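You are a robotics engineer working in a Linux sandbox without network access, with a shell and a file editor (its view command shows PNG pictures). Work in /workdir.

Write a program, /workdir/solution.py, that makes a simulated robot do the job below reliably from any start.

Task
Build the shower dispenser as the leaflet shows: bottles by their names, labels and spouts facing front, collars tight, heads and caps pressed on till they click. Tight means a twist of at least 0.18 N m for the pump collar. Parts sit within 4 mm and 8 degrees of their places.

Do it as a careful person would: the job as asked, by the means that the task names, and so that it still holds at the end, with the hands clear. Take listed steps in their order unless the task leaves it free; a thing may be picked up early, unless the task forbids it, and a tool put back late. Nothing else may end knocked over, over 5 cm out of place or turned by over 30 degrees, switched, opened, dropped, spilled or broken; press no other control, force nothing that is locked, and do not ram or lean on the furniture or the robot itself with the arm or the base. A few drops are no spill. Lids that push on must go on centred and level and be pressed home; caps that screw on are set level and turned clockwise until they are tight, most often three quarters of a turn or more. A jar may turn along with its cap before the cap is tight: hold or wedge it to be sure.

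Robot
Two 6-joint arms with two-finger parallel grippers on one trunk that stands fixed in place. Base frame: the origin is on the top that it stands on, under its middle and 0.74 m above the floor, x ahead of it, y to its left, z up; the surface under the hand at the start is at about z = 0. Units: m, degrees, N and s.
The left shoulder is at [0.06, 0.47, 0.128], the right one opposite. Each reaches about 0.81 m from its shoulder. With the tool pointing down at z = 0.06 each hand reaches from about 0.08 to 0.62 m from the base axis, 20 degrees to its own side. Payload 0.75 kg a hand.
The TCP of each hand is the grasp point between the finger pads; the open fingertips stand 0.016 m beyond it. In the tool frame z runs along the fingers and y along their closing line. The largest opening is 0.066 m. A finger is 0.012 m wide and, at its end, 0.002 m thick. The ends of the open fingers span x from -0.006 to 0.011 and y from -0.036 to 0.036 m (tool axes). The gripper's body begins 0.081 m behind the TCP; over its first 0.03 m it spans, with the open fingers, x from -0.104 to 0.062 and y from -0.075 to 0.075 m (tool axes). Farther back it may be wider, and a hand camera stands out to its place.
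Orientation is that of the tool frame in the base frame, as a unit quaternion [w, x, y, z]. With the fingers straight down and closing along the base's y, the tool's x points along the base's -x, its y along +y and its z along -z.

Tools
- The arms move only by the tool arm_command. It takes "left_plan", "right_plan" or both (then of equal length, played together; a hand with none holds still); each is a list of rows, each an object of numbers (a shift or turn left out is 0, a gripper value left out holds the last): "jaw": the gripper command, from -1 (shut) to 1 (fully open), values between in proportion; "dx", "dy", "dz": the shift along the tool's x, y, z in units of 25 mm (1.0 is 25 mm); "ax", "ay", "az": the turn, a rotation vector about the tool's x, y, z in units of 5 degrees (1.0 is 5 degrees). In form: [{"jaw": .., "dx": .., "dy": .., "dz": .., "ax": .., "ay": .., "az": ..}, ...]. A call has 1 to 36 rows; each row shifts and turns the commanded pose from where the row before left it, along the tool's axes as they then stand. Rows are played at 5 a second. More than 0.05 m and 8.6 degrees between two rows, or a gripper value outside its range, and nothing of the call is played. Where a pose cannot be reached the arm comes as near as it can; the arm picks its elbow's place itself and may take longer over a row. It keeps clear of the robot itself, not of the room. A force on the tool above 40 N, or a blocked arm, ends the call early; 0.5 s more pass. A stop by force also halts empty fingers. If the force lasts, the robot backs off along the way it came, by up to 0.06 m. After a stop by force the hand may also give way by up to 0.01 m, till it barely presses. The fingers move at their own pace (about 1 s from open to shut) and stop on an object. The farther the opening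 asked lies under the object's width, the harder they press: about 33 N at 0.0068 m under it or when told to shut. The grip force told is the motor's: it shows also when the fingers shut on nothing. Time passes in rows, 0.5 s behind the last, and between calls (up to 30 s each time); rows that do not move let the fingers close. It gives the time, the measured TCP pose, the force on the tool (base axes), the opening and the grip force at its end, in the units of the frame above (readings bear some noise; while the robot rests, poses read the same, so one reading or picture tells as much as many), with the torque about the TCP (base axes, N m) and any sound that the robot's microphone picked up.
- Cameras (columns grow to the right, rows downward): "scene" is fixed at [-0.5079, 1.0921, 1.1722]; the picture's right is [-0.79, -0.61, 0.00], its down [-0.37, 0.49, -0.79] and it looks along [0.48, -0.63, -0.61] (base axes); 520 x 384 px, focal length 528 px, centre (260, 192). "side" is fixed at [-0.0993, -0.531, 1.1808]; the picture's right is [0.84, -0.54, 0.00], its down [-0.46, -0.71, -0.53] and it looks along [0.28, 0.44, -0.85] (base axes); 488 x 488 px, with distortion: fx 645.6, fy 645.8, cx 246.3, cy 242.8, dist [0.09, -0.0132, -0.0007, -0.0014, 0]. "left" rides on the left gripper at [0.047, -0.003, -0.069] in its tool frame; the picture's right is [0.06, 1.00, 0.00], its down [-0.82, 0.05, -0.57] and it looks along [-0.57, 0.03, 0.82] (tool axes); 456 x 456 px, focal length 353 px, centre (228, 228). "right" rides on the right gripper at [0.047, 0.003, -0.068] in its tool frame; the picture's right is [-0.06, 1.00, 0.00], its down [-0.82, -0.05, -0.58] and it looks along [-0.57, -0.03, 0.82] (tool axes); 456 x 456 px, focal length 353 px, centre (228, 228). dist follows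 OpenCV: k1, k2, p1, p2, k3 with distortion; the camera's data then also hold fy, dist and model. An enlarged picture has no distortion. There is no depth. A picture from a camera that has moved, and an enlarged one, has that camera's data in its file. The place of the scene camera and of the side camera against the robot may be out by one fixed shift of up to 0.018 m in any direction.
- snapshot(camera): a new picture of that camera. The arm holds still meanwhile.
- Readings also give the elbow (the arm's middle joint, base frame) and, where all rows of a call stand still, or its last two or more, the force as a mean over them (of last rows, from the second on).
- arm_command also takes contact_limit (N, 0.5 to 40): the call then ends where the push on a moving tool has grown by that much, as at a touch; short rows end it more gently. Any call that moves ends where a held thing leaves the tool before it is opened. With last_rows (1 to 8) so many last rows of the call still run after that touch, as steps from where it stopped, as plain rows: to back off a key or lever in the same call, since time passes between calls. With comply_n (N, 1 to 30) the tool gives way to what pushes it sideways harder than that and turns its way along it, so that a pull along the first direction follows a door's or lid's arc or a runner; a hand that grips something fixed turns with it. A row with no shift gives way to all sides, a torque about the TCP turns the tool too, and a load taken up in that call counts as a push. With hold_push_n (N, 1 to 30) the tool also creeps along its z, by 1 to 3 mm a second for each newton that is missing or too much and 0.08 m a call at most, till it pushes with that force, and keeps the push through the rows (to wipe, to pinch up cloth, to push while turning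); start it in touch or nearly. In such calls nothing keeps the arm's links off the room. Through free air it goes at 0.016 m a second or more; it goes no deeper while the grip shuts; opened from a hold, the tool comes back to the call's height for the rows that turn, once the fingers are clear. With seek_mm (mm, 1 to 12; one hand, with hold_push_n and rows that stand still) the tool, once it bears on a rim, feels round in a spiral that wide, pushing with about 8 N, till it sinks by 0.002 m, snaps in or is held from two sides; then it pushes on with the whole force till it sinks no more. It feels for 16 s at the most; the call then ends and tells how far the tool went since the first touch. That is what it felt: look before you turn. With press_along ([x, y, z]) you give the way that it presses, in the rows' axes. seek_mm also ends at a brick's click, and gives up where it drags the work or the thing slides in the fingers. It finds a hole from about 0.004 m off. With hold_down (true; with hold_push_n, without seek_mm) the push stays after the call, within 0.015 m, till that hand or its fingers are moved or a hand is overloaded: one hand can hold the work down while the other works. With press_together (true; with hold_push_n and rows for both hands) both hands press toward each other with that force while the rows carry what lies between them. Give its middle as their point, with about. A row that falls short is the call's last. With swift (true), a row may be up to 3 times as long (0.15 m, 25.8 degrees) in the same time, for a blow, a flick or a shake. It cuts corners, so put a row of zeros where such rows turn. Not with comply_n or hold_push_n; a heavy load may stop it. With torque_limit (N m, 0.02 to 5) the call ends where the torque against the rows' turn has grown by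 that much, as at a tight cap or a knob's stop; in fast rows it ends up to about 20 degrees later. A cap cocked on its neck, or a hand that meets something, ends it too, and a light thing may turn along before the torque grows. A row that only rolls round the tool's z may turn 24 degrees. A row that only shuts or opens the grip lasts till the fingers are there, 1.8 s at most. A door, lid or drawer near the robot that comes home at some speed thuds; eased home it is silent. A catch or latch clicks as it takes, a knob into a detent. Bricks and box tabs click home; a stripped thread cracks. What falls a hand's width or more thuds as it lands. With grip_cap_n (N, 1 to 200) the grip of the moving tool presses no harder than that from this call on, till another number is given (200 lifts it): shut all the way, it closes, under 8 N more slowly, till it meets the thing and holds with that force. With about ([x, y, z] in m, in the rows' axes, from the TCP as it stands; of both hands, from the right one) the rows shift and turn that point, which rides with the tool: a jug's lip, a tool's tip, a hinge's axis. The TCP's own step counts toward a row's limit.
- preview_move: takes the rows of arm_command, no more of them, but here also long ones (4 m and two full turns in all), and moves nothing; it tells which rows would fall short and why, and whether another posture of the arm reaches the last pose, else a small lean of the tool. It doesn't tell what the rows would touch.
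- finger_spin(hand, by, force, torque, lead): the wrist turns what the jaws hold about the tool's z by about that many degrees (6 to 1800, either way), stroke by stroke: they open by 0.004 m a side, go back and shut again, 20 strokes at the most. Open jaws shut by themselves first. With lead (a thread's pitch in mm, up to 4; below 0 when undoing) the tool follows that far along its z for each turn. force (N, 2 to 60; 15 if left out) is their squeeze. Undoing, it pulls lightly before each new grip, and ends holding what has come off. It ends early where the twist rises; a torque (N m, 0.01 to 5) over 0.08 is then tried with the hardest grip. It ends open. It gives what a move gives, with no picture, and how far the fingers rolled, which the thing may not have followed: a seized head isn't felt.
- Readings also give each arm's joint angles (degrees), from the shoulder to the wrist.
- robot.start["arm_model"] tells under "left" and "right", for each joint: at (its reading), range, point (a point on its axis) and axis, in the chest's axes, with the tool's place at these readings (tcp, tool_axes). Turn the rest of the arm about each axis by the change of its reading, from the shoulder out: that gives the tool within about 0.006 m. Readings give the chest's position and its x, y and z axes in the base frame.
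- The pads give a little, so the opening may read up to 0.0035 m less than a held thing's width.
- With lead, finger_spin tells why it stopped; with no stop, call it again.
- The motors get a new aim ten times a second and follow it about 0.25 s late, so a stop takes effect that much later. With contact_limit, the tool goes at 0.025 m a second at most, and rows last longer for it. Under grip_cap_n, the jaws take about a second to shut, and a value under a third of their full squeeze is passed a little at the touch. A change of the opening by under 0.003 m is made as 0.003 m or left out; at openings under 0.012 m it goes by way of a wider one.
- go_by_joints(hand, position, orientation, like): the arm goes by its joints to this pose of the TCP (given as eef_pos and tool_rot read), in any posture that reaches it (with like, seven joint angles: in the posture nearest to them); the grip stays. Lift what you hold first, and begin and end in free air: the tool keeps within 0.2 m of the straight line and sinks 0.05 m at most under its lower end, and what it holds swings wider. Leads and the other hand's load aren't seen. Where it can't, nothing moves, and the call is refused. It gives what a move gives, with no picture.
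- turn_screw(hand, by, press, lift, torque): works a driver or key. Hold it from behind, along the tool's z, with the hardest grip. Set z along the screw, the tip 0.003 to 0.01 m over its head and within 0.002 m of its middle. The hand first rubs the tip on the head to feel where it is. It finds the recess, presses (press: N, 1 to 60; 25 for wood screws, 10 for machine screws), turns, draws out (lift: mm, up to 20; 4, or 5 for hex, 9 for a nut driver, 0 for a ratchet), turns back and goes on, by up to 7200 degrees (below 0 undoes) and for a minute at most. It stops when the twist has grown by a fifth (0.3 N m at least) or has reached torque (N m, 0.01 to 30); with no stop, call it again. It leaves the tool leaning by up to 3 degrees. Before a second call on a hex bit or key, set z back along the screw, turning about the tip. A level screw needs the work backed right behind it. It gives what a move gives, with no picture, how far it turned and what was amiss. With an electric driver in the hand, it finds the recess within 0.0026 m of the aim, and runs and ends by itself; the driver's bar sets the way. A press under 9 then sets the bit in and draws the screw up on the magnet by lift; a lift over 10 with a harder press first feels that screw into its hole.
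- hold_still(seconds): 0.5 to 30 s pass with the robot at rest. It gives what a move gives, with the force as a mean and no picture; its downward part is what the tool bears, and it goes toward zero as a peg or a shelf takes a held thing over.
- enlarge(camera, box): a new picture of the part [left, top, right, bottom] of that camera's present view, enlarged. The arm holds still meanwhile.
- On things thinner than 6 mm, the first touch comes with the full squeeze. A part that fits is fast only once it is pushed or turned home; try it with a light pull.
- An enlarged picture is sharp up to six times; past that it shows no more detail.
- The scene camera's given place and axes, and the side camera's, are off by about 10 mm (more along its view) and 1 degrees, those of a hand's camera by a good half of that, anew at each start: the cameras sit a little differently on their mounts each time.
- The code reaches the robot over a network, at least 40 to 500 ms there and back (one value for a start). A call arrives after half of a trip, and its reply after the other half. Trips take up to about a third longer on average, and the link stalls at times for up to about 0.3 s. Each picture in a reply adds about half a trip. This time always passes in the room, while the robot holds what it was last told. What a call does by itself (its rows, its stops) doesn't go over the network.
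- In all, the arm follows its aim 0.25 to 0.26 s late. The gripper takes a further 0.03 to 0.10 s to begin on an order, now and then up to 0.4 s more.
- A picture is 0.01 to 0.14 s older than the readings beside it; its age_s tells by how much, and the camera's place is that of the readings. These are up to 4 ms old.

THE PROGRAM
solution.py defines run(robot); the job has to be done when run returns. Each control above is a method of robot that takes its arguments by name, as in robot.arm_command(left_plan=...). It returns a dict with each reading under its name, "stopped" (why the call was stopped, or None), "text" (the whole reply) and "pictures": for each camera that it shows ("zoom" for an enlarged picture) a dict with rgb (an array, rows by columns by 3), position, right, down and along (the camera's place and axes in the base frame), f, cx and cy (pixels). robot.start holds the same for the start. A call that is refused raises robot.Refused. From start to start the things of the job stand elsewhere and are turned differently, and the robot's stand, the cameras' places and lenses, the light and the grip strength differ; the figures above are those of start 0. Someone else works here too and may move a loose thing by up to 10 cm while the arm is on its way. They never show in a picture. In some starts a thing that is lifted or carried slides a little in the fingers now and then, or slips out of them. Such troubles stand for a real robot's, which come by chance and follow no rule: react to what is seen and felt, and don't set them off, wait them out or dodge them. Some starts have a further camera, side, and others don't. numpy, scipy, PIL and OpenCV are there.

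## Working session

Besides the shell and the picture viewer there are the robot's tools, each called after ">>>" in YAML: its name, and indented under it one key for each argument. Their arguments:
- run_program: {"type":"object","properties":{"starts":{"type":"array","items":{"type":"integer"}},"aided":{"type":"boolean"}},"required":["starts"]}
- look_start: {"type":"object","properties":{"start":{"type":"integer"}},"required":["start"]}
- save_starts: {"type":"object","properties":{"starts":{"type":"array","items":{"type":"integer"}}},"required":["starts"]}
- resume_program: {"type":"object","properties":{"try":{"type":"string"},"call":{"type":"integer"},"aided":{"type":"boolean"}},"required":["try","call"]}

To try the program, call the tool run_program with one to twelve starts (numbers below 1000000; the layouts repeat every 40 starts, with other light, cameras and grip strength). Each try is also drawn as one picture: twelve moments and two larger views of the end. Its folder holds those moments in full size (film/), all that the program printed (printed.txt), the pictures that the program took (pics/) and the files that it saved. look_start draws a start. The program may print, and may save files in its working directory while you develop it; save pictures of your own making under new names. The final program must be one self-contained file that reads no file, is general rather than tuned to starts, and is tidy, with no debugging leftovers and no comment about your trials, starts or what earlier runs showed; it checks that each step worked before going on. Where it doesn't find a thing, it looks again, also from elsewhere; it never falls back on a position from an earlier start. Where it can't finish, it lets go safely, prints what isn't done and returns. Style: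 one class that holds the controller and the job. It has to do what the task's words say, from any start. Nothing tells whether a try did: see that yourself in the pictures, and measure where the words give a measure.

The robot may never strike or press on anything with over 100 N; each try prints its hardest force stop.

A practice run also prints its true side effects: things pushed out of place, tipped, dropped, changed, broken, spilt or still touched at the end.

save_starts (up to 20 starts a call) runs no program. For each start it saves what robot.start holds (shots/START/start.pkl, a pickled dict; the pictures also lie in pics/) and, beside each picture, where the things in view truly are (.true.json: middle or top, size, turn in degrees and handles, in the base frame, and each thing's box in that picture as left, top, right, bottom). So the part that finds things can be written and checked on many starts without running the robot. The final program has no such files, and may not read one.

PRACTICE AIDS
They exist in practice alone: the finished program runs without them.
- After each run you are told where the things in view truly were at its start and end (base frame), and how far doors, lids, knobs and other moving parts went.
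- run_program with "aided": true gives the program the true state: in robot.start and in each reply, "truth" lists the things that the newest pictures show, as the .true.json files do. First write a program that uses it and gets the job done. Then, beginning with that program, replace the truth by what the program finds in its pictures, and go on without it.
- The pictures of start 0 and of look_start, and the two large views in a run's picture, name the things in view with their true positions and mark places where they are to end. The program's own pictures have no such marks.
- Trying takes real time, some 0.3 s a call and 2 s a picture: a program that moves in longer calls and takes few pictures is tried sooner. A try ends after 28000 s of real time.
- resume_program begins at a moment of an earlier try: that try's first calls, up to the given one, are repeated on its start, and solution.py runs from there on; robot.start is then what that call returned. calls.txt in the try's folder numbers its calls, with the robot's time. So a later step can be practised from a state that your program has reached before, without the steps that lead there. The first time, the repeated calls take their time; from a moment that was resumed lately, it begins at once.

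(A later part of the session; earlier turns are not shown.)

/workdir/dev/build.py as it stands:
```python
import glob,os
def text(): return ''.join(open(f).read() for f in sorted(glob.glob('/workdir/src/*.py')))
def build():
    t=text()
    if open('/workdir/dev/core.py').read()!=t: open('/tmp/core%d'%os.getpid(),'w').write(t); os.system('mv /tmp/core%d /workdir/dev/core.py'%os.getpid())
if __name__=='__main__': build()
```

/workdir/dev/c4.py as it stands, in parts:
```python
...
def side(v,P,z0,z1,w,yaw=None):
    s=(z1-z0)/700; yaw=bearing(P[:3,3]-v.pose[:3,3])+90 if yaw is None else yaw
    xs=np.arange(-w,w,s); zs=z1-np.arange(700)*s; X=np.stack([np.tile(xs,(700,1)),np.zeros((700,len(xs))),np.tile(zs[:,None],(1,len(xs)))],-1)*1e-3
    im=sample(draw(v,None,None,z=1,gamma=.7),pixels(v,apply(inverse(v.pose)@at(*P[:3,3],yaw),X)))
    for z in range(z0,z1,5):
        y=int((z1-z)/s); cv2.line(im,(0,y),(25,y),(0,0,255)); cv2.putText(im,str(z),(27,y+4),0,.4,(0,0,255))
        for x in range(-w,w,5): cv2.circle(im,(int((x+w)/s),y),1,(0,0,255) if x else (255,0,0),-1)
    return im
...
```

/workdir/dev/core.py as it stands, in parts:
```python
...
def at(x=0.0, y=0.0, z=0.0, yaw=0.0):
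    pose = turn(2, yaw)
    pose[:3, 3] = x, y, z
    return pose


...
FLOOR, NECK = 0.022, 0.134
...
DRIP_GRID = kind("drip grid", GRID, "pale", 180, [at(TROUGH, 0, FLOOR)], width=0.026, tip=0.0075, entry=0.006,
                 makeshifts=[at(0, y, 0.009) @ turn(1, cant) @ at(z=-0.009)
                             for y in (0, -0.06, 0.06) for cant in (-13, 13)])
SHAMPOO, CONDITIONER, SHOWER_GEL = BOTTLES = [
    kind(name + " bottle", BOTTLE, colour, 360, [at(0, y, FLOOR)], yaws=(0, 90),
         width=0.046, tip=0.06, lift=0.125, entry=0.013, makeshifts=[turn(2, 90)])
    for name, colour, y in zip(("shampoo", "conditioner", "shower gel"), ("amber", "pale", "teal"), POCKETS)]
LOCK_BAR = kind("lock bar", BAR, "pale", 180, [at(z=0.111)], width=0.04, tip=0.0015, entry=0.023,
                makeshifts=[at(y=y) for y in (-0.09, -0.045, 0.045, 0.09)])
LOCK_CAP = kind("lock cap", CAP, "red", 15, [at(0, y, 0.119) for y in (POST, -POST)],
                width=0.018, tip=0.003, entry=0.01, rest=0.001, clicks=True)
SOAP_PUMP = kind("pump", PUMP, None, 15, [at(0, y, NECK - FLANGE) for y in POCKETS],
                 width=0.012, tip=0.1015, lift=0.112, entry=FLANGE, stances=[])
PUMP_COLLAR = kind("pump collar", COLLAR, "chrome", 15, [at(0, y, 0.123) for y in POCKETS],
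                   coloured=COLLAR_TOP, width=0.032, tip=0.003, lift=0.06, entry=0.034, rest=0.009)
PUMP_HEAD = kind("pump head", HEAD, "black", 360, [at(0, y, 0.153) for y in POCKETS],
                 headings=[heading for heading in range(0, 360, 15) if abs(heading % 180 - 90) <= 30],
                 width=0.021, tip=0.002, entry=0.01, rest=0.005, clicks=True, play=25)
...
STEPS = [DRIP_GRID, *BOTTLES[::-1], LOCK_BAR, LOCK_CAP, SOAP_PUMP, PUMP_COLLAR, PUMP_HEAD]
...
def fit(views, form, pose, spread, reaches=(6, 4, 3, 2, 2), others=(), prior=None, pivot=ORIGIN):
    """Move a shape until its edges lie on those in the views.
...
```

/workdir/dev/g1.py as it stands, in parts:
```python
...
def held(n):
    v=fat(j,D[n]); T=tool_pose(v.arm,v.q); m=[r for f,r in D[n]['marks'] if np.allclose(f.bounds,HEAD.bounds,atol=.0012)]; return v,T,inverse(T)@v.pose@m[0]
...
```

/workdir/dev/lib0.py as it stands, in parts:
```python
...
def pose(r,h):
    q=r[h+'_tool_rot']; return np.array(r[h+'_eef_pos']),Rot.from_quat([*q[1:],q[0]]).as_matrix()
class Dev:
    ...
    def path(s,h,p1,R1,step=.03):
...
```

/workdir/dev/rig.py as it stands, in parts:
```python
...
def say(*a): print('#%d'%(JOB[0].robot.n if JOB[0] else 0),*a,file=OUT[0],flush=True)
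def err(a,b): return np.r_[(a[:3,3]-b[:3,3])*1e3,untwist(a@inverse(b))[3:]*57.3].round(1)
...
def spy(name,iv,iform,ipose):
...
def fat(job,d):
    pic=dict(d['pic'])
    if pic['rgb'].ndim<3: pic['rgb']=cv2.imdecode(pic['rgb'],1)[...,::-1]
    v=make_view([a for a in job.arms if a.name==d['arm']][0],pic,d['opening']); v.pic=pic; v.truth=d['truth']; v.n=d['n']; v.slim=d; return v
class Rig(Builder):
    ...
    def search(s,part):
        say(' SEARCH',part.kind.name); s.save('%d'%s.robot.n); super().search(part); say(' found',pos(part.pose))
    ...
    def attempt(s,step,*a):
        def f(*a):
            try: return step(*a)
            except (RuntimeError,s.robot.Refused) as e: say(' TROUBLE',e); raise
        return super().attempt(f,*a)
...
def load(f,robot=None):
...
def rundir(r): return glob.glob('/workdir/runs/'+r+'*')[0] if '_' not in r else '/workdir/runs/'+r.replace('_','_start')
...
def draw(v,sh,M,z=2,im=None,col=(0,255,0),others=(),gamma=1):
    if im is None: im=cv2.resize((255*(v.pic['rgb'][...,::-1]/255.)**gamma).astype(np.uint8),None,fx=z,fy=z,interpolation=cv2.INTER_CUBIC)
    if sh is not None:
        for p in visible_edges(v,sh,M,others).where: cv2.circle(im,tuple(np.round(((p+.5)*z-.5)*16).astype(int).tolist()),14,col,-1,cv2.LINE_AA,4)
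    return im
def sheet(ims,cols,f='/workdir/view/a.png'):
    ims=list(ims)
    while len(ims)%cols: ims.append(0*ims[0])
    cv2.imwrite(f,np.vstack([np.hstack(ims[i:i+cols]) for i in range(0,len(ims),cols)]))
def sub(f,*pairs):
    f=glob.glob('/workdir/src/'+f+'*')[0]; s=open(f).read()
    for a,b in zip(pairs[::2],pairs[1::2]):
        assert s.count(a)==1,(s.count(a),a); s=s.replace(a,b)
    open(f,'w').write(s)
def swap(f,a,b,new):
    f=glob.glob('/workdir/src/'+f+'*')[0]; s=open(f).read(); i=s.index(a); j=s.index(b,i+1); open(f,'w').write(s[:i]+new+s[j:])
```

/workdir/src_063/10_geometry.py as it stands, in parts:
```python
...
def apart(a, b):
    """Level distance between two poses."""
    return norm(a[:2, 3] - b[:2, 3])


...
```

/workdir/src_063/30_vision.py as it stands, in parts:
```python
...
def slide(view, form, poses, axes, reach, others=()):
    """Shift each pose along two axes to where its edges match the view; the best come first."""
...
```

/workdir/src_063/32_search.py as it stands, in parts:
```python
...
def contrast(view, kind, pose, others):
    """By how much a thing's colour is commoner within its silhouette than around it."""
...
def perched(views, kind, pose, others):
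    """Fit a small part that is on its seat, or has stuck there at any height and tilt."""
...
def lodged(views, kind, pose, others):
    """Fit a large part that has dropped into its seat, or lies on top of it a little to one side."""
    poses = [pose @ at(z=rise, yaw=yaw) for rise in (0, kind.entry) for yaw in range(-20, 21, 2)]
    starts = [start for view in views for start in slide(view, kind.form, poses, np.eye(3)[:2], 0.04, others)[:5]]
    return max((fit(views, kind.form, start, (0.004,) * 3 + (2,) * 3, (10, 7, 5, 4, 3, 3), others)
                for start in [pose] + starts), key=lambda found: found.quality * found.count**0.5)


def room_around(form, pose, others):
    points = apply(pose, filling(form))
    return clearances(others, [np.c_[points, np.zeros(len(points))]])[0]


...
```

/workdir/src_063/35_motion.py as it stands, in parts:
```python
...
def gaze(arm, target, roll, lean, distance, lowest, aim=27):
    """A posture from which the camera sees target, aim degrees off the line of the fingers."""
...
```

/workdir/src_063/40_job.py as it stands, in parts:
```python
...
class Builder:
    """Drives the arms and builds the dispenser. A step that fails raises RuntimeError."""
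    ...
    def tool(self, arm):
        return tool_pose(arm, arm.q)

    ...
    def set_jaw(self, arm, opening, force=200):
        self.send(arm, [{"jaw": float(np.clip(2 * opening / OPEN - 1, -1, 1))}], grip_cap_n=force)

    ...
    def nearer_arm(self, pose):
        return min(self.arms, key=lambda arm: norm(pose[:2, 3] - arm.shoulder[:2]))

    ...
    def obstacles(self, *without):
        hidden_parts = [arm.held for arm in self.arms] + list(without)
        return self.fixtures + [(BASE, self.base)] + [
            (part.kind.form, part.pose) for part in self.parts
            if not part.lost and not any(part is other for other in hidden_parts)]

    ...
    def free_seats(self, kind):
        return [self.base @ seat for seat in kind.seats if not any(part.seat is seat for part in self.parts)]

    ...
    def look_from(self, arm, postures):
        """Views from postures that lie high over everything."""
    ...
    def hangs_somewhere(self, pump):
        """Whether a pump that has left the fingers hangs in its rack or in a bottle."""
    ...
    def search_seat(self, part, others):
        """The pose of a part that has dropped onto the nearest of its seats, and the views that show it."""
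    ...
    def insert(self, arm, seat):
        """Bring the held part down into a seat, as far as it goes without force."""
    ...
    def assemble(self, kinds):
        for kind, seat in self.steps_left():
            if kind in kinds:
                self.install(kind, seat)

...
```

```bash
cd /workdir/dev && python3 - <<'EOF'
from rig import sub,swap
swap('40','    def search_seat(self','    def search(self','''    def lies_on_seat(self, part):
        """Whether a part that was lost over one of its seats has dropped onto it."""
        kind, others = part.kind, self.obstacles(part)
        if part.pose is None or part.pose[2, 3] < FLOOR / 2:
            return False
        seat = min(self.free_seats(kind), key=lambda seat: apart(seat, part.pose))
        if norm((seat - part.pose)[:2, 3]) > 0.09:
            return False
        arm, away = self.nearer_arm(seat), 0.17 if kind.rest else 0.28
        views = self.look_from(arm, [gaze(arm, seat[:3, 3], roll, 0, away, 0.24) for roll in (-70, 0, 70)])
        found = lodged(views, kind, seat, others)
        if found.quality > 0.6 and np.median([contrast(view, kind, found.pose, others) for view in views]) > 0.4:
            part.pose, part.lost = found.pose, False
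        return not part.lost

''')
sub('40','''        else:
            poses, views = self.search_seat(thing, others)
''','''        else:
            raise RuntimeError(f"the {thing.kind.name} is not to be seen")
''','''        if thing.kind is SOAP_PUMP and self.hangs_somewhere(thing):
''','''        if self.hangs_somewhere(thing) if thing.kind is SOAP_PUMP else self.lies_on_seat(thing):
''')
swap('32','def lodged(','def room_around(','''def lodged(views, kind, seat, others):
    """Fit a part that has dropped into its seat, or lies level on top of it and a little to one side."""
    reach = min(abs(kind.form.bounds[:, 1]).max() / 2, 0.04)
    poses = [seat @ at(z=rise, yaw=yaw) for rise in (kind.rest, kind.entry) for yaw in range(-20, 21, 2)
             if kind.play or not yaw]
    starts = [start for view in views for start in slide(view, kind.form, poses, np.eye(3)[:2], reach, others)[:5]]
    return max((fit(views, kind.form, start, (0.004,) * 3 + (2,) * 3, (10, 7, 5, 4, 3, 3), others)
                for start in [seat @ at(z=kind.rest)] + starts), key=lambda found: found.quality * found.count**0.5)


''')
EOF
python3 lint.py
cat > u5.py <<'EOF'
from rig import *
d=rundir('064_129'); S=pickle.load(open(d+'/shots.pkl','rb'))
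for ck,n,k in [(106,164,DRIP_GRID),(369,427,LOCK_BAR),(502,560,LOCK_CAP),(893,951,PUMP_COLLAR),(957,1015,PUMP_COLLAR),(1257,1331,PUMP_COLLAR),(1575,1643,PUMP_HEAD),(1645,1716,PUMP_HEAD)]:
    j=load(d+'/%d.ck'%ck); V=[fat(j,s) for s in S if s['n']<=n][-3:] if 0 else [fat(j,s) for s in [s for s in S if s['n']<=n][-3:]]
    p=[p for p in j.parts if p.kind is k and p.lost][0]; O=j.obstacles(p)
    for kk in ([k] if k is not PUMP_COLLAR else [k,PUMP_HEAD]):
      for seat in j.free_seats(kk):
        g=lodged(V,kk,seat,O); print(n,kk.name,'%.3f'%seat[1,3],err(g.pose,seat),'q%.2f'%g.quality,g.count,np.round([contrast(v,kk,g.pose,O) for v in V],2))
EOF
python3 u5.py
```

```text
unused globals []
unknown attrs [] unused methods []
unused locals spot {'score'}
unused locals tool {'self'}
lines 2071 long [(870, 116)]
164 drip grid 0.002 [ 0.1 -0.5  0.7 -0.  -0.7  0. ] q0.91 463 [0.86 0.74 0.72]
427 lock bar 0.002 [-1.3  0.9  0.2 -0.1 -0.6  0.5] q0.94 442 [0.94 0.97 0.82]
560 lock cap 0.115 [-0.4 -0.5  1.  -1.5  0.2 -0. ] q0.75 163 [0.75 0.75 0.98]
560 lock cap -0.111 [0. 0. 1. 0. 0. 0.] q0.00 0 [-0.25 -0.25 -0.25]
951 pump collar 0.074 [0.6 0.7 9.5 0.1 0.5 0. ] q0.81 61 [-0.25  0.99  0.99]
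951 pump collar 0.002 [-5.4 -4.7  7.4 -0.5 -0.   0. ] q0.43 107 [0.42 0.48 0.97]
951 pump collar -0.070 [-8.1 -6.7 32.5 -1.7  0.5 -0. ] q0.36 144 [0.48 0.87 0.85]
951 pump head 0.074 [ 3.5 -2.8  1.5 -0.3 -3.4  3.3] q0.23 127 [-0.25  0.12  0.12]
951 pump head 0.002 [-0.8 -7.   2.4 -1.1 -0.5  4.9] q0.27 195 [0.39 0.25 0.22]
951 pump head -0.070 [ 6.3 -1.3  3.7 -1.6 -0.8 -2.9] q0.27 212 [0.19 0.11 0.24]
1015 pump collar 0.074 [0.2 1.  9.1 0.  0.6 0. ] q0.82 63 [-0.25  0.99  0.99]
1015 pump collar 0.002 [-5.7 -4.8  7.5 -0.4 -0.4 -0. ] q0.44 108 [0.45 0.49 0.97]
1015 pump collar -0.070 [ 0.9 -7.1  4.7 -0.3 -0.3 -0. ] q0.44 115 [0.46 0.88 0.75]
1015 pump head 0.074 [ 2.9 -1.  -0.2 -0.5 -1.6 20.7] q0.23 135 [-0.25  0.12  0.13]
1015 pump head 0.002 [-1.4 -7.   3.  -0.9  0.4  8.8] q0.25 199 [0.41 0.25 0.21]
1015 pump head -0.070 [ 3.9 -6.1  1.6 -1.6  3.2  6.3] q0.28 212 [0.02 0.34 0.41]
1331 pump collar 0.074 [ 0.6  2.2  8.3  1.9 -1.1  0. ] q0.83 56 [-0.25  0.99  0.99]
1331 pump collar 0.002 [-5.6 -5.   6.9 -0.4 -0.5 -0. ] q0.39 105 [0.41 0.49 0.97]
1331 pump collar -0.070 [-0.7 -8.2  8.5 -0.6  0.3 -0. ] q0.42 119 [0.46 0.89 0.75]
1331 pump head 0.074 [ 3.7 -4.6  2.6 -0.2 -4.8 10.8] q0.22 131 [-0.25  0.12  0.14]
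1331 pump head 0.002 [-1.3 -6.8  1.4  0.9 -0.3 12.5] q0.29 197 [0.37 0.29 0.26]
1331 pump head -0.070 [ 5.7  0.5  3.3  0.1 -0.4  1. ] q0.29 211 [0.21 0.12 0.18]
1643 pump head 0.074 [-1.7  1.4  8.  -0.3 -9.6  1.2] q0.77 132 [0.98 0.99 0.97]
1643 pump head 0.002 [  3.5   2.    9.3  -0.2   0.4 -18.9] q0.27 194 [0.11 0.13 0.1 ]
1643 pump head -0.070 [ 4.2 -2.2  3.6 -0.6 -3.5 10.9] q0.29 167 [0.26 0.04 0.07]
1716 pump head 0.074 [ -1.2   1.4   7.8  -0.3 -10.7   1.3] q0.83 130 [0.99 0.99 0.97]
1716 pump head 0.002 [  0.8   5.5   9.7   0.1   1.6 -10.7] q0.29 202 [0.13 0.25 0.11]
1716 pump head -0.070 [-4.3  0.3  0.3  0.1 -0.4  8.9] q0.32 187 [0.27 0.19 0.25]
```

```bash
cd /workdir/dev && python3 - <<'EOF'
from rig import sub,swap
swap('32','def lodged(','def room_around(','''def lodged(views, kind, seat, others):
    """Fit a part that has dropped into its seat, or lies level on top of it and a little to one side."""
    reach = min(kind.form.bounds[1, 1] / 2, 0.04)
    poses = [seat @ at(z=rise, yaw=yaw) for rise in (kind.rest, kind.entry)
             for yaw in range(-20, 21, 2) if kind.play or not yaw]
    starts = [seat @ at(z=kind.rest)] + [
        start for view in views for start in slide(view, kind.form, poses, np.eye(3)[:2], reach, others)[:5]]
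    return max((fit(views, kind.form, start, (0.004,) * 3 + (2,) * 3, (10, 7, 5, 4, 3, 3), others)
                for start in starts), key=lambda found: found.quality * found.count**0.5)


''')
EOF
python3 lint.py; cd ..; rm -rf src_063; cp -r src src_065
cat > solution.py <<'EOF'
import sys; sys.path.insert(0,'/workdir/dev')
import rig
from rig import *
todo=[DRIP_GRID,CONDITIONER,LOCK_BAR,LOCK_CAP,PUMP_COLLAR,PUMP_HEAD]
def aim(j,arm,seat,base):
    k=arm.held.kind
    if any(k is t for t in todo):
        todo[:]=[t for t in todo if t is not k]; p=arm.held; say('INJECT drop',k.name)
        arm.held=None; j.set_jaw(arm,k.width+.008); p.pose,p.lost=j.tool(arm)@p.in_hand,True
        raise RuntimeError('injected slip')
    return Builder.aim(j,arm,seat,base)
Rig.aim=aim
rig.spy('lodged',0,1,2)
def run(robot):
    rig.run(robot, ck=('051_129',80), then=lambda j: j.assemble(STEPS))
EOF
```

```text
unused globals []
unknown attrs [] unused methods []
unused locals spot {'score'}
unused locals tool {'self'}
lines 2072 long []
```

>>> resume_program:
  try: "051_start129"
  call: 80

```text
start 129: the program ran to its end; ended at 2407 s after 1344 calls; force stops 0; side effects: none; picture: runs/065_start129/film.png
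truly, at the start (base frame, m): lock bar middle [0.464, 0.321, 0.004], turned -95.0 degrees; drip grid middle [0.244, 0.269, 0.007], turned 49.0 degrees; shampoo dispenser bottle middle [0.365, 0.311, 0.056], turned 21.0 degrees; soap pump middle [0.42, -0.273, 0.074], turned -97.0 degrees; conditioner dispenser bottle middle [0.378, 0.474, 0.056], turned -52.0 degrees; soap pump middle [0.414, -0.323, 0.074], turned -97.0 degrees; shower gel dispenser bottle middle [0.455, 0.11, 0.056], turned -81.0 degrees; soap pump middle [0.408, -0.372, 0.074], turned -97.0 degrees; pump collar middle [0.168, -0.09, 0.008], turned -134.0 degrees; pump head middle [0.142, -0.164, 0.009], turned 120.0 degrees; pump collar middle [0.297, -0.17, 0.008], turned -53.0 degrees; pump head middle [0.214, -0.227, 0.009], turned -85.0 degrees; pump collar middle [0.297, -0.294, 0.008], turned -85.0 degrees; pump head middle [0.302, -0.228, 0.009], turned -96.0 degrees; lock cap middle [0.153, -0.003, 0.008], turned -28.0 degrees; lock cap middle [0.192, -0.041, 0.008], turned -97.0 degrees
truly, at the end (base frame, m): lock bar middle [0.299, 0.0, 0.115], turned 90.0 degrees; drip grid middle [0.244, 0.0, 0.029], turned -90.0 degrees; shampoo dispenser bottle middle [0.299, 0.072, 0.078], turned -92.0 degrees; soap pump middle [0.299, 0.073, 0.1], turned -68.0 degrees; conditioner dispenser bottle middle [0.299, 0.0, 0.078], turned -93.0 degrees; soap pump middle [0.3, 0.001, 0.1], turned -59.0 degrees; shower gel dispenser bottle middle [0.3, -0.072, 0.078], turned -93.0 degrees; soap pump middle [0.3, -0.072, 0.1], turned 144.0 degrees; pump collar middle [0.299, 0.0, 0.131], turned -62.0 degrees; pump head middle [0.214, -0.227, 0.009], turned -85.0 degrees; pump collar middle [0.3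, -0.072, 0.131], turned 63.0 degrees; pump head middle [0.302, -0.228, 0.009], turned -96.0 degrees; lock cap middle [0.299, 0.113, 0.127], turned 70.0 degrees; lock cap middle [0.3, -0.113, 0.127], turned 159.0 degrees; pump stand middle [0.414, -0.322, 0.054], turned -97.0 degrees; glass cleaner trigger middle [0.635, 0.603, 0.225], turned to -0.0 degrees (shut 0.0, open 20.0)
truly, parts that move: glass cleaner trigger turns from 0 (shut) to 20 (open) degrees: -0 at the start, -0 to -0 on the way, -0 at the end
Trying again: injected slip
Trying again: injected slip
Trying again: the shampoo bottle slipped out of the fingers
Trying again: injected slip
Trying again: injected slip
Trying again: injected slip
Trying again: injected slip
Trying again: the pump head is not to be seen
Trying again: no arm can bring the pump head to its place
Trying again: no arm can bring the pump head to its place
FAILED no arm can bring the pump head to its place
```

```bash
cd /workdir && grep -vE "OVERHANG|stroke" runs/065_start129/log.txt | awk '/INSTALL pump head/{c=1} !c&&/INJECT|TROUBLE|lodged|found|INSTALL pump collar/{print} c{print}' | cut -c1-140 | head -70; ls runs/065_start129/pics | grep png | tail -75 | sed 's/.png//; s/_left/L/; s/_right/R/' | tr '\n' ' '
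```

```text
#103 INJECT drop drip grid
#104  TROUBLE injected slip
#113    lies_on_seat lodged [ 0.6  0.7  0.5 -0.  -0.7  0.1] q0.92 n462 
#113  found (0.242 0.003 0.023 y0 t1)
#226 INJECT drop conditioner bottle
#227  TROUBLE injected slip
#236    lies_on_seat lodged [ 0.9  1.8  2.4  0.6 -0.3 -1.1] q0.62 n398 
#236  found (0.299 0.004 0.024 y-1 t1)
#302  TROUBLE the shampoo bottle slipped out of the fingers
#314  found (0.362 0.303 -0.001 y122 t0)
#379 INJECT drop lock bar
#380  TROUBLE injected slip
#389    lies_on_seat lodged [-0.6  1.7 -0.2 -0.1 -1.1 -0. ] q0.94 n442 
#389  found (0.297 0.003 0.111 y0 t1)
#463 INJECT drop lock cap
#464  TROUBLE injected slip
#473    lies_on_seat lodged [ 0.1  0.3  1.2 -0.6 -0.5 -0. ] q0.77 n162 
#473  found (0.298 0.115 0.120 y0 t1)
#761 INSTALL pump collar 0.07 t1207
#786 INJECT drop pump collar
#787  TROUBLE injected slip
#796    lies_on_seat lodged [ 0.6  0.1  9.7 -1.1 -0.7 -0. ] q0.83 n114 
#796  found (0.298 0.074 0.133 y-0 t1)
#911 INSTALL pump collar 0.00 t1503
#1044 INSTALL pump collar -0.07 t1769
#1167 INSTALL pump head 0.07 t2023
#1172  plan left 300 30 1.41 [-77  52  52 -27  56  54] 
#1176    still_there examine [-1.1 -1.8 -0.5 -0.  -0.   0.2] q0.87 n69 c0.92
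#1178    still_there examine [ 0.3  0.2  0.4 -0.  -0.1 -0. ] q0.76 n79 c0.82
#1183    take refit [ 0.3  0.5  0.  -0.   0.   3. ] q0.73 n62 
#1188    grip [-0.6  0.1  0.3  0.1  0.  -0.2] q0.82 w0.0200 
#1191    sight_dispenser fit [-0.   0.3  0.1 -0.1  0.   0.4] q0.73 n200 
#1193 INJECT drop pump head
#1194  TROUBLE injected slip
#1196  SEARCH pump head
#1203    lies_on_seat lodged [ -5.1   1.4   0.6   0.1   4.3 -21. ] q0.44 n187 
#1271  TROUBLE the pump head is not to be seen
#1273  SEARCH pump head
#1283    lies_on_seat lodged [ -4.4   1.1   0.2   0.6   1.4 -19.6] q0.47 n185 
#1290  found (0.358 -0.029 -0.000 y-92 t0)
#1331  TROUBLE no arm can bring the pump head to its place
#1377  TROUBLE no arm can bring the pump head to its place
#1423  TROUBLE no arm can bring the pump head to its place
#1423 FAILED no arm can bring the pump head to its place
#1424 VERDICT 
#1424 real 3131 cpu 169
453R 458R 461R 465R 479R 484R 494L 496L 501L 506L 515L 518L 520L 526L 528L 533L 538L 542L 552L 557L 561L 589R 591R 596R 602R 606R 616R 621R 625R 647R 649R 656R 661R 664R 668R 696R 702R 708R 710R 715R 720R 724R 754R 759R 765R 767R 772R 779R 783R 812R 817R 826L 828L 834L 839L 848L 850L 853L 859L 861L 866L 871L 875L 890L 895L 900L 903L 919L 937L 953L 980R 982R 987R 992R 996R 
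```

View /workdir/runs/065_start129/film.png

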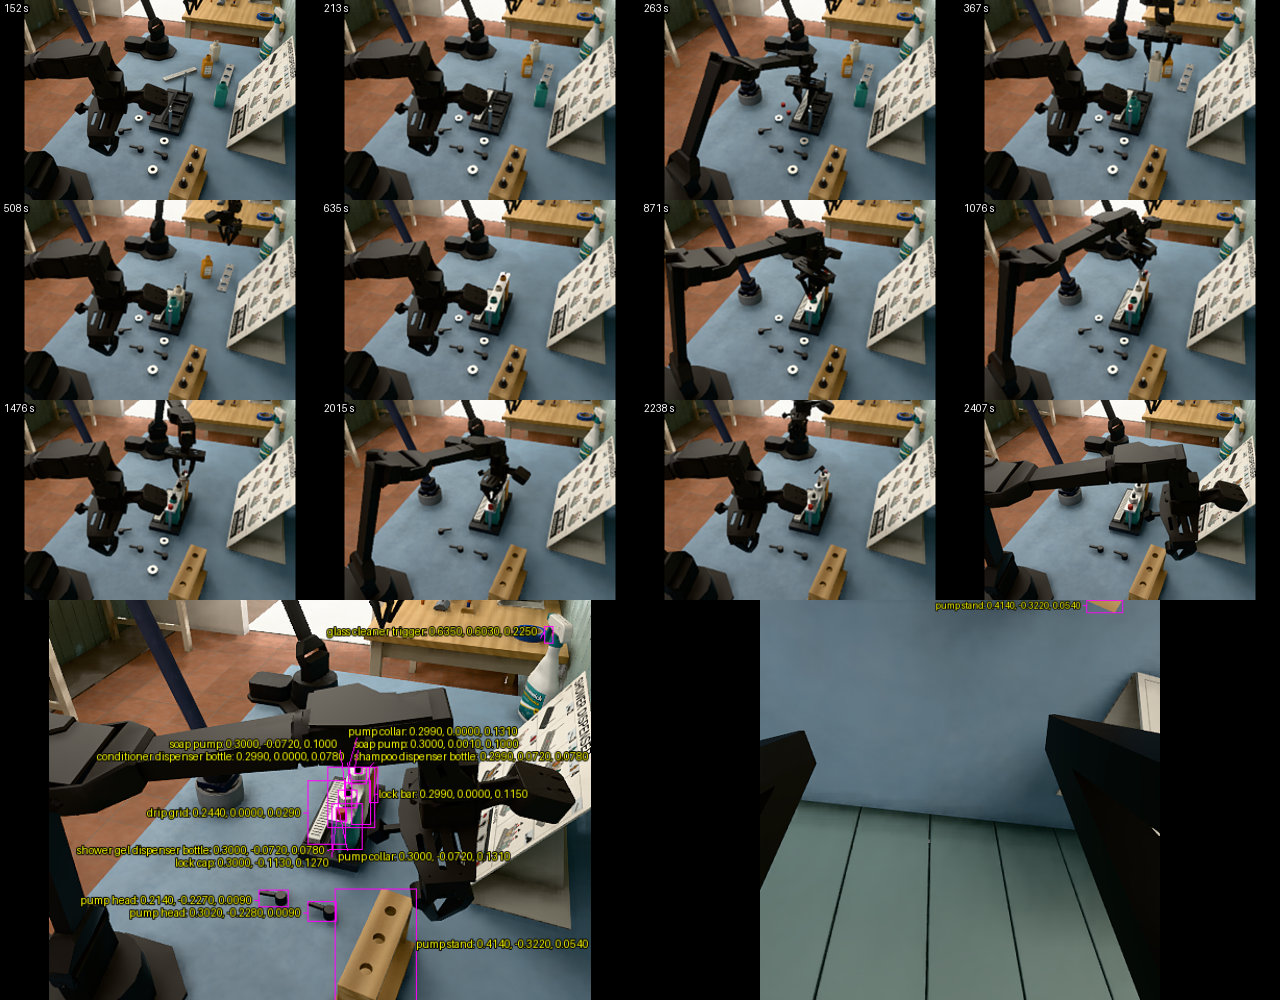

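```bash
cd /workdir/dev; cat > u6.py <<'EOF'
from rig import *
ims=[]
for r,ck,n,k in [('065_129',1196,1203,PUMP_HEAD),('065_129',1273,1283,PUMP_HEAD),('064_129',1575,1643,PUMP_HEAD),('064_129',893,951,PUMP_COLLAR),('064_129',1257,1331,PUMP_COLLAR)]:
    d=rundir(r); S=pickle.load(open(d+'/shots.pkl','rb'))
    j=load(d+'/%d.ck'%ck); V=[fat(j,s) for s in [s for s in S if s['n']<=n][-3:]]
    p=[p for p in j.parts if p.kind is k and p.lost][0]; O=j.obstacles(p)
    for i,seat in enumerate(j.free_seats(k)):
        g=perched(V,k,seat@at(z=k.rest),O); print(r,n,k.name,'%.3f'%seat[1,3],err(g.pose,seat),'q%.2f'%g.quality,g.count,np.round([contrast(v,k,g.pose,O) for v in V],2))
        if i==0 and n==1203: ims+=[draw(v,k.form,g.pose,2,others=O)[150:650,200:700] for v in V]
sheet(ims,3)
EOF
python3 u6.py
```

```text
065_129 1203 pump head 0.075 [ -0.8   0.5   9.1  -5.6 -53.4  -4.4] q0.80 206 [0.98 0.98 0.98]
065_129 1203 pump head 0.003 [  2.   11.2   2.8  -3.9 -65.5  -0.4] q0.47 144 [0.22 0.66 0.32]
065_129 1203 pump head -0.069 [  4.1   9.7  -3.6 -44.4   4.3   1.7] q0.58 32 [ 0.35 -0.04 -0.25]
065_129 1283 pump head 0.075 [ -0.9   0.4   8.9  -5.3 -52.9  -4.6] q0.76 194 [0.98 0.98 0.98]
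065_129 1283 pump head 0.003 [  2.5  11.4   2.8  -3.7 -65.2   0.3] q0.43 144 [0.23 0.65 0.3 ]
065_129 1283 pump head -0.069 [  7.    6.   -3.8 -44.6  -1.7  -1.1] q0.57 42 [ 0.41 -0.03 -0.25]
064_129 1643 pump head 0.074 [ -0.6   1.4   8.5  -0.4 -13.2   1. ] q0.81 132 [0.99 0.99 0.98]
064_129 1643 pump head 0.002 [ -1.3   5.9  -5.9 -23.  -10.7  -4.2] q0.41 159 [0.31 0.56 0.28]
064_129 1643 pump head -0.070 [ 17.9   8.4  16.7  -4.9 -67.9   5.7] q0.44 166 [0.19 0.15 0.39]
064_129 951 pump collar 0.074 [ 0.9  2.3  8.4  3.8 -1.5  0. ] q0.85 56 [-0.25  0.99  0.98]
064_129 951 pump collar 0.002 [  5.3  -5.7  36.8 -44.3  19.1   2.5] q0.62 59 [0.14 0.24 0.94]
064_129 951 pump collar -0.070 [ -2.2   2.8  36.3   0.1 -68.6   0.1] q0.53 144 [0.36 0.99 0.99]
064_129 1331 pump collar 0.074 [ 0.9  2.5  8.2  3.2 -2.4  0. ] q0.82 57 [-0.25  0.99  0.98]
064_129 1331 pump collar 0.002 [  5.9  -4.3  35.  -44.   17.7   3.1] q0.58 62 [0.1  0.24 0.94]
064_129 1331 pump collar -0.070 [ -2.9  -4.8  -7.7 -21.1   2.   -0.2] q0.55 48 [0.15 0.96 0.75]
```

View /workdir/view/a.png

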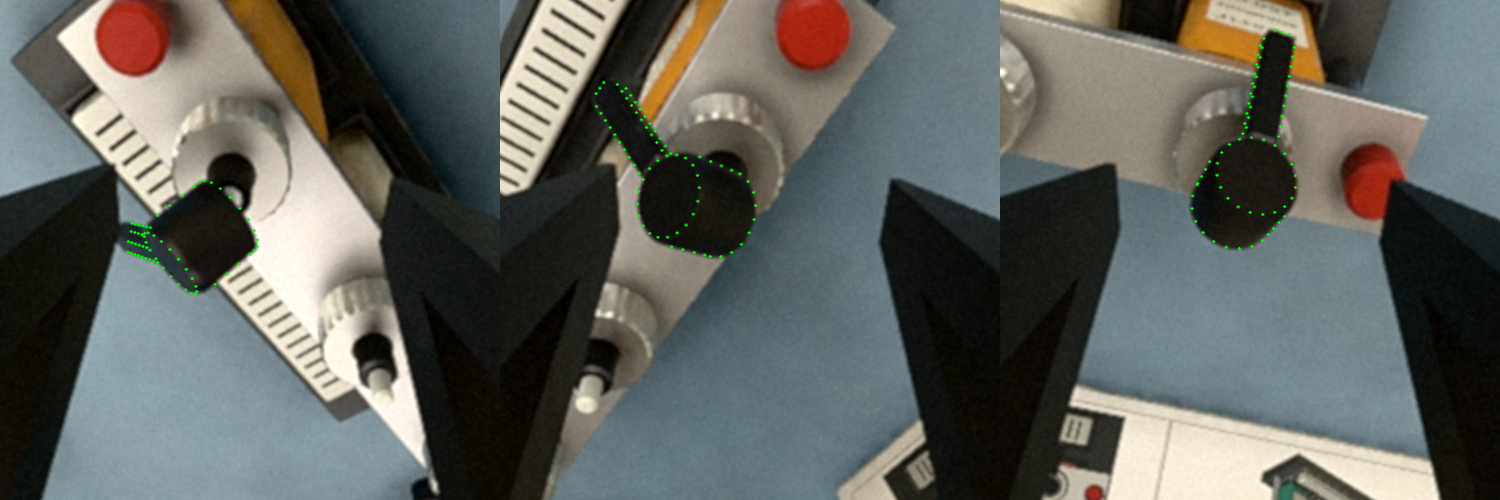

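```bash
cd /workdir/dev && python3 - <<'EOF'
from rig import sub,swap
swap('32','def lodged(','def room_around(','''def lodged(views, kind, pose, others):
    """Fit a large part that has dropped into its seat, or lies level on top of it and a little aside."""
    poses = [pose @ at(z=rise, yaw=yaw) for rise in (0, kind.entry) for yaw in range(-20, 21, 2)]
    starts = [start for view in views for start in slide(view, kind.form, poses, np.eye(3)[:2], 0.04, others)[:5]]
    return max((fit(views, kind.form, start, (0.004,) * 3 + (2,) * 3, (10, 7, 5, 4, 3, 3), others)
                for start in [pose] + starts), key=lambda found: found.quality * found.count**0.5)


''')
swap('40','    def lies_on_seat(self','    def search(self','''    def lies_on_seat(self, part):
        """Whether a part that was lost over one of its seats has dropped onto it."""
        kind, others = part.kind, self.obstacles(part)
        if part.pose is None or part.pose[2, 3] < FLOOR / 2:
            return False
        seat = min(self.free_seats(kind), key=lambda seat: apart(seat, part.pose)) @ at(z=kind.rest)
        if norm((seat - part.pose)[:2, 3]) > 0.09:
            return False
        arm = self.nearer_arm(seat)
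        match, away, least = (perched, 0.17, 0.68) if kind.rest else (lodged, 0.28, 0.55)
        views = self.look_from(arm, [gaze(arm, seat[:3, 3], roll, 0, away, 0.24) for roll in (-70, 0, 70)])
        found = match(views, kind, seat, others)
        covers = [contrast(view, kind, found.pose, others) for view in views]
        if found.quality > least and np.median(covers) > 0.4:
            part.pose, part.lost = found.pose, False
        return not part.lost

''')
EOF
python3 lint.py; cd ..; cp -r src src_066
cat > solution.py <<'EOF'
import sys; sys.path.insert(0,'/workdir/dev')
import rig
from rig import *
rig.spy('lodged',0,1,2)
def go(j):
    p=[p for p in j.parts if p.lost][0]; j.attempt(j.fix,p,PUMP_HEAD.seats[0]); j.assemble(STEPS)
def run(robot):
    rig.run(robot, ck=('065_129',1196), then=go)
EOF
head -3 runs/065_start129/calls.txt; tail -1 runs/065_start129/calls.txt; grep -n snapshot runs/065_start129/calls.txt | awk -F'[: ]' '$2>1105&&$2<1210{printf "%s ",$2}'; cat runs/046*/solution.py | head -20
```

```text
unused globals []
unknown attrs [] unused methods []
unused locals spot {'score'}
unused locals tool {'self'}
lines 2071 long []
1 0.2 s preview_move
2 3.8 s arm_command
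3 4.6 s go_by_joints
1424 2407.2 s snapshot
1116 1132 1150 1176 1178 1183 1188 1191 1199 1201 1203 1206 1208 import sys; sys.path.insert(0,'/workdir/dev')
import rig
from rig import *
def then(j):
    arm=j.arms[0]; j.travel(arm,np.array([-91,54,37,2,88,102.])); j.travel(arm,np.array([-64,8,82,1,88,116.])); say('EXP mast ok')
    aim=j.aim
    def bad(arm,seat,base):
        aim(arm,seat,base); p=arm.held; p.in_hand=at(*PADS)@at(-.004)@turn(1,-17)@at(*-PADS)@p.in_hand; del j.aim
        def hy(arm): del j.has_yielded; del j.wiggle; return False
        j.has_yielded=hy; j.wiggle=lambda *a:0
        return base@seat@inverse(p.in_hand)
    j.aim=bad; Builder.install(j,PUMP_HEAD,PUMP_HEAD.seats[2])
def run(robot): rig.run(robot,('043_44',1083),then)
```

>>> resume_program:
  try: "065_start129"
  call: 1196

```text
start 129: the program ran to its end; ended at 2782 s after 388 calls; force stops 1, the hardest at 40 N; side effects: none; picture: runs/066_start129/film.png
truly, at the start (base frame, m): lock bar middle [0.464, 0.321, 0.004], turned -95.0 degrees; drip grid middle [0.244, 0.269, 0.007], turned 49.0 degrees; shampoo dispenser bottle middle [0.365, 0.311, 0.056], turned 21.0 degrees; soap pump middle [0.42, -0.273, 0.074], turned -97.0 degrees; conditioner dispenser bottle middle [0.378, 0.474, 0.056], turned -52.0 degrees; soap pump middle [0.414, -0.323, 0.074], turned -97.0 degrees; shower gel dispenser bottle middle [0.455, 0.11, 0.056], turned -81.0 degrees; soap pump middle [0.408, -0.372, 0.074], turned -97.0 degrees; pump collar middle [0.168, -0.09, 0.008], turned -134.0 degrees; pump head middle [0.142, -0.164, 0.009], turned 120.0 degrees; pump collar middle [0.297, -0.17, 0.008], turned -53.0 degrees; pump head middle [0.214, -0.227, 0.009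], turned -85.0 degrees; pump collar middle [0.297, -0.294, 0.008], turned -85.0 degrees; pump head middle [0.302, -0.228, 0.009], turned -96.0 degrees; lock cap middle [0.153, -0.003, 0.008], turned -28.0 degrees; lock cap middle [0.192, -0.041, 0.008], turned -97.0 degrees
truly, at the end (base frame, m): lock bar middle [0.464, 0.321, 0.004], turned -95.0 degrees; drip grid middle [0.246, 0.0, 0.029], turned -90.0 degrees; shampoo dispenser bottle middle [0.443, -0.024, 0.023], turned 121.0 degrees; soap pump middle [0.3, 0.162, 0.018], turned -51.0 degrees; conditioner dispenser bottle middle [0.262, -0.029, 0.059], turned 180.0 degrees; soap pump middle [0.211, 0.008, 0.029], turned 159.0 degrees; shower gel dispenser bottle middle [0.301, -0.073, 0.078], turned -93.0 degrees; soap pump middle [0.301, -0.073, 0.1], turned 148.0 degrees; pump collar middle [0.301, 0.078, 0.03], turned -164.0 degrees; pump head middle [0.285, 0.075, 0.047], turned -95.0 degrees; pump collar middle [0.375, 0.001, 0.016], turned 87.0 degrees; pump head middle [0.214, -0.227, 0.009], turned -85.0 degrees; pump collar middle [0.301, -0.073, 0.131], turned 59.0 degrees; pump head middle [0.302, -0.228, 0.009], turned -96.0 degrees; lock cap middle [0.301, 0.112, 0.127], turned 52.0 degrees; lock cap middle [0.301, -0.114, 0.127], turned 158.0 degrees
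Trying again: the pump head is not to be seen
Trying again: the pump head is not to be seen
Trying again: the pump head is not to be seen
Trying again: the pump head is not to be seen
FAILED the pump head is not to be seen
```

```bash
cd /workdir && grep -vE "OVERHANG" runs/066_start129/log.txt | cut -c1-140 | head -12; grep -c STOP runs/066_start129/log.txt; grep STOP runs/066_start129/log.txt | head; ls runs/066_start129/film; cd dev; python3 - <<'EOF'
import cv2,glob,numpy as np
F=sorted(glob.glob('/workdir/runs/066_start129/film/*.png')); a=[cv2.imread(F[0]),cv2.imread(F[-1])]
cv2.imwrite('/workdir/view/a.png',np.hstack([cv2.resize(i,(640,480)) for i in a]))
EOF
```

```text
#1196  SEARCH pump head
#1203    lies_on_seat perched [ 10.7   8.3  -9.  -13.8  -0.8  -0.5] q0.45 n194 
#1268  TROUBLE the pump head is not to be seen
#1270  SEARCH pump head
#1277    lies_on_seat perched [  3.4   2.5   1.7   3.  -15.3   7.1] q0.39 n219 
#1352  TROUBLE the pump head is not to be seen
#1354  SEARCH pump head
#1364    lies_on_seat perched [  5.5   8.9  -3.9 -21.   -8.8   3.7] q0.44 n203 
#1422  TROUBLE the pump head is not to be seen
#1424  SEARCH pump head
#1431    lies_on_seat perched [ -7.3   7.7  -3.1  12.2 -16.3   5.4] q0.42 n227 
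#1496  TROUBLE the pump head is not to be seen
0
00_152s.png
01_213s.png
02_295s.png
03_410s.png
04_570s.png
05_789s.png
06_972s.png
07_1329s.png
08_1819s.png
09_2242s.png
10_2620s.png
11_2782s.png
```

View /workdir/view/a.png

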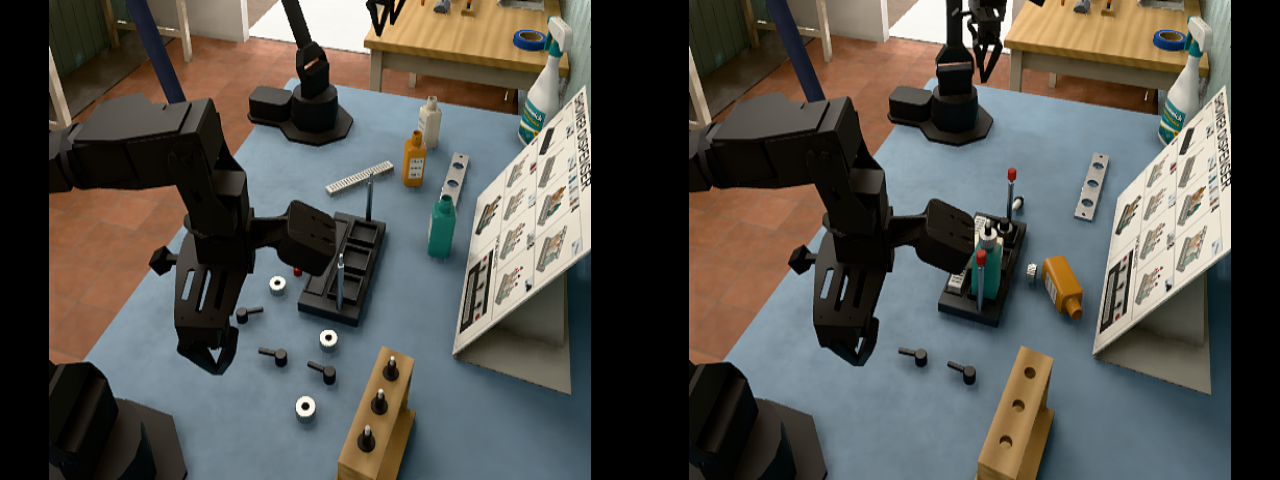

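```bash
cd /workdir; grep -E "INSTALL pump head" runs/051_start129/log.txt
cat > solution.py <<'EOF'
import sys; sys.path.insert(0,'/workdir/dev')
import rig
from rig import *
done=[]
def aim(j,arm,seat,base):
    p=arm.held
    if not any(p is q for q in done):
        done.append(p); say('INJECT drop',p.kind.name)
        arm.held=None; j.set_jaw(arm,p.kind.width+.008); p.pose,p.lost=j.tool(arm)@p.in_hand,True
        raise RuntimeError('injected slip')
    return Builder.aim(j,arm,seat,base)
Rig.aim=aim
def run(robot):
    rig.run(robot, ck=('051_129',967), then=lambda j: j.assemble(STEPS))
EOF
```

```text
#967 INSTALL pump head 0.07 t1702
#1037 INSTALL pump head 0.00 t1810
#1107 INSTALL pump head -0.07 t1916
```

>>> resume_program:
  try: "051_start129"
  call: 967

```text
start 129: the program ran to its end; ended at 2454 s after 247 calls; force stops 0; side effects: shower head1 is still touched; picture: runs/067_start129/film.png
truly, at the start (base frame, m): lock bar middle [0.464, 0.321, 0.004], turned -95.0 degrees; drip grid middle [0.244, 0.269, 0.007], turned 49.0 degrees; shampoo dispenser bottle middle [0.365, 0.311, 0.056], turned 21.0 degrees; soap pump middle [0.42, -0.273, 0.074], turned -97.0 degrees; conditioner dispenser bottle middle [0.378, 0.474, 0.056], turned -52.0 degrees; soap pump middle [0.414, -0.323, 0.074], turned -97.0 degrees; shower gel dispenser bottle middle [0.455, 0.11, 0.056], turned -81.0 degrees; soap pump middle [0.408, -0.372, 0.074], turned -97.0 degrees; pump collar middle [0.168, -0.09, 0.008], turned -134.0 degrees; pump head middle [0.142, -0.164, 0.009], turned 120.0 degrees; pump collar middle [0.297, -0.17, 0.008], turned -53.0 degrees; pump head middle [0.214, -0.227, 0.009], turned -85.0 degrees; pump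 collar middle [0.297, -0.294, 0.008], turned -85.0 degrees; pump head middle [0.302, -0.228, 0.009], turned -96.0 degrees; lock cap middle [0.153, -0.003, 0.008], turned -28.0 degrees; lock cap middle [0.192, -0.041, 0.008], turned -97.0 degrees
truly, at the end (base frame, m): 
Trying again: the base is not to be seen
Trying again: injected slip
Trying again: the base is not to be seen
Trying again: the left arm fell short of its way
FAILED the base is not to be seen
```

```bash
cd /workdir; grep -vE "OVERHANG" runs/067_start129/log.txt | cut -c1-150 | head -40; ls runs/067_start129/pics | grep png | sed 's/.png//; s/_left/L/; s/_right/R/' | sort -n | tr '\n' ' ' | cut -c1-300
```

```text
#967 INSTALL pump head 0.07 t1702
#972  plan left 300 30 1.41 [-77  52  52 -27  56  54] 
#976    still_there examine [-1.2 -1.7 -0.4 -0.   0.   0.2] q0.89 n70 c0.92
#978    still_there examine [ 0.   0.2  0.3 -0.1 -0.  -0.2] q0.70 n79 c0.84
#986    take refit [0.9 0.5 0.2 0.  0.  3.8] q0.81 n61 
#991    grip [-0.3 -0.8  0.4  0.1 -0.1 -0.3] q0.78 w0.0200 
#994    sight_dispenser fit [ 1.9 -0.7 -0.2 -0.1  0.  -0.3] q0.26 n200 
#994    sight_dispenser refit [14.4 -8.1  0.2 -0.   0.   3.4] q0.30 n210 
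#994  SEARCH base
#1021  TROUBLE the base is not to be seen
#1023    grip [-1.1  0.   0.7 -0.1 -0.6 -3.8] q0.73 w0.0196 SLID
#1027    LANDING (0.140 0.320 0.000 y45 t0)
#1030    grip [ 0.2  0.   0.2 -0.2  0.3 -0.7] q0.73 w0.0196 
#1035    lower [-0.1  0.5  8.5] -> [-0.3  0.1 -1.1 -0.2 -0.   0.3] 
#1041  plan left 120 0 0.47 [-62 -18 154  -3  44  44] 
#1045    still_there examine [-0.7 -0.7 -0.6 -0.   0.   1.5] q0.79 n71 c0.99
#1047    still_there examine [-0.1 -0.2  0.2 -0.   0.   0.3] q0.85 n70 c0.98
#1052    take refit [0.5 0.1 0.  0.  0.  0.1] q0.92 n30 
#1057    grip [ 0.3  0.  -0.2 -0.   0.2 -0.5] q0.86 w0.0196 
#1058    sight_dispenser fit [-0.2  0.   0.3  0.1 -0.2  0.2] q0.41 n408 
#1058    sight_dispenser refit [-0.1  0.1  0.3  0.  -0.1  0.1] q0.36 n412 
#1060 INJECT drop pump head
#1061   HEARD thud arm_command
#1061  TROUBLE injected slip
#1063  SEARCH pump head
#1070    lies_on_seat perched [  4.3  -8.7  -0.9  -0.5 -64.8   0.7] q0.46 n193 
#1077  found (0.294 0.248 0.000 y-15 t0)
#1079  plan left 285 0 0.02 [-42   8 123  -3  48 -42] 
#1083    still_there examine [5.3 4.  0.2 0.  0.  1.3] q0.47 n71 c0.63
#1085    still_there examine [ 0.3 -0.3 -0.8  0.  -0.  -0.6] q0.50 n70 c0.64
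#1090    take refit [ 0.5  2.  -0.  -0.1 -0.  12.2] q0.49 n52 
#1095    grip [ 1.1 -0.5 -3.5  0.3 56.2 -0.5] q0.70 w0.0172 SLID
#1096    sight_dispenser fit [-1.3 -0.3  0.   0.  -0.1 -0.5] q0.33 n367 
#1096    sight_dispenser refit [-17.8  -1.4  -0.8  -0.1  -0.1  -5.2] q0.32 n299 
#1096  SEARCH base
#1123  TROUBLE the base is not to be seen
#1125    grip [1.2 0.2 0.9 0.  1.  0.5] q0.65 w0.0172 
#1129    LANDING (0.140 0.320 0.000 y45 t0)
#1132    grip [  0.9  -0.6   0.1 -20.3   1.4 -12.7] q0.61 w0.0172 SLID
#1133   SHORT left hand out of reach, approached as far as the arm can: row 5 (row 5: the arm would meet the robot's body; short by 0.003 m and 3.0 de
1039L 1041L 1049L 1055L 1058L 1061L 1064L 1067L 1070L 1077R 1080R 1083R 1086R 1089L 1096L 1111L 1113L 1118L 1123L 1132L 1134L 1136L 1139L 1141L 1143L 1150L 1152L 1157L 1162L 1166L 1169L 1172L 1175L 1182R 1185R 1188R 1191R 1193L 1200L 1204L 1208L 1227L 1230L 1232L 1234L 1242L 1244L 1249L 1254L 1258L 
```

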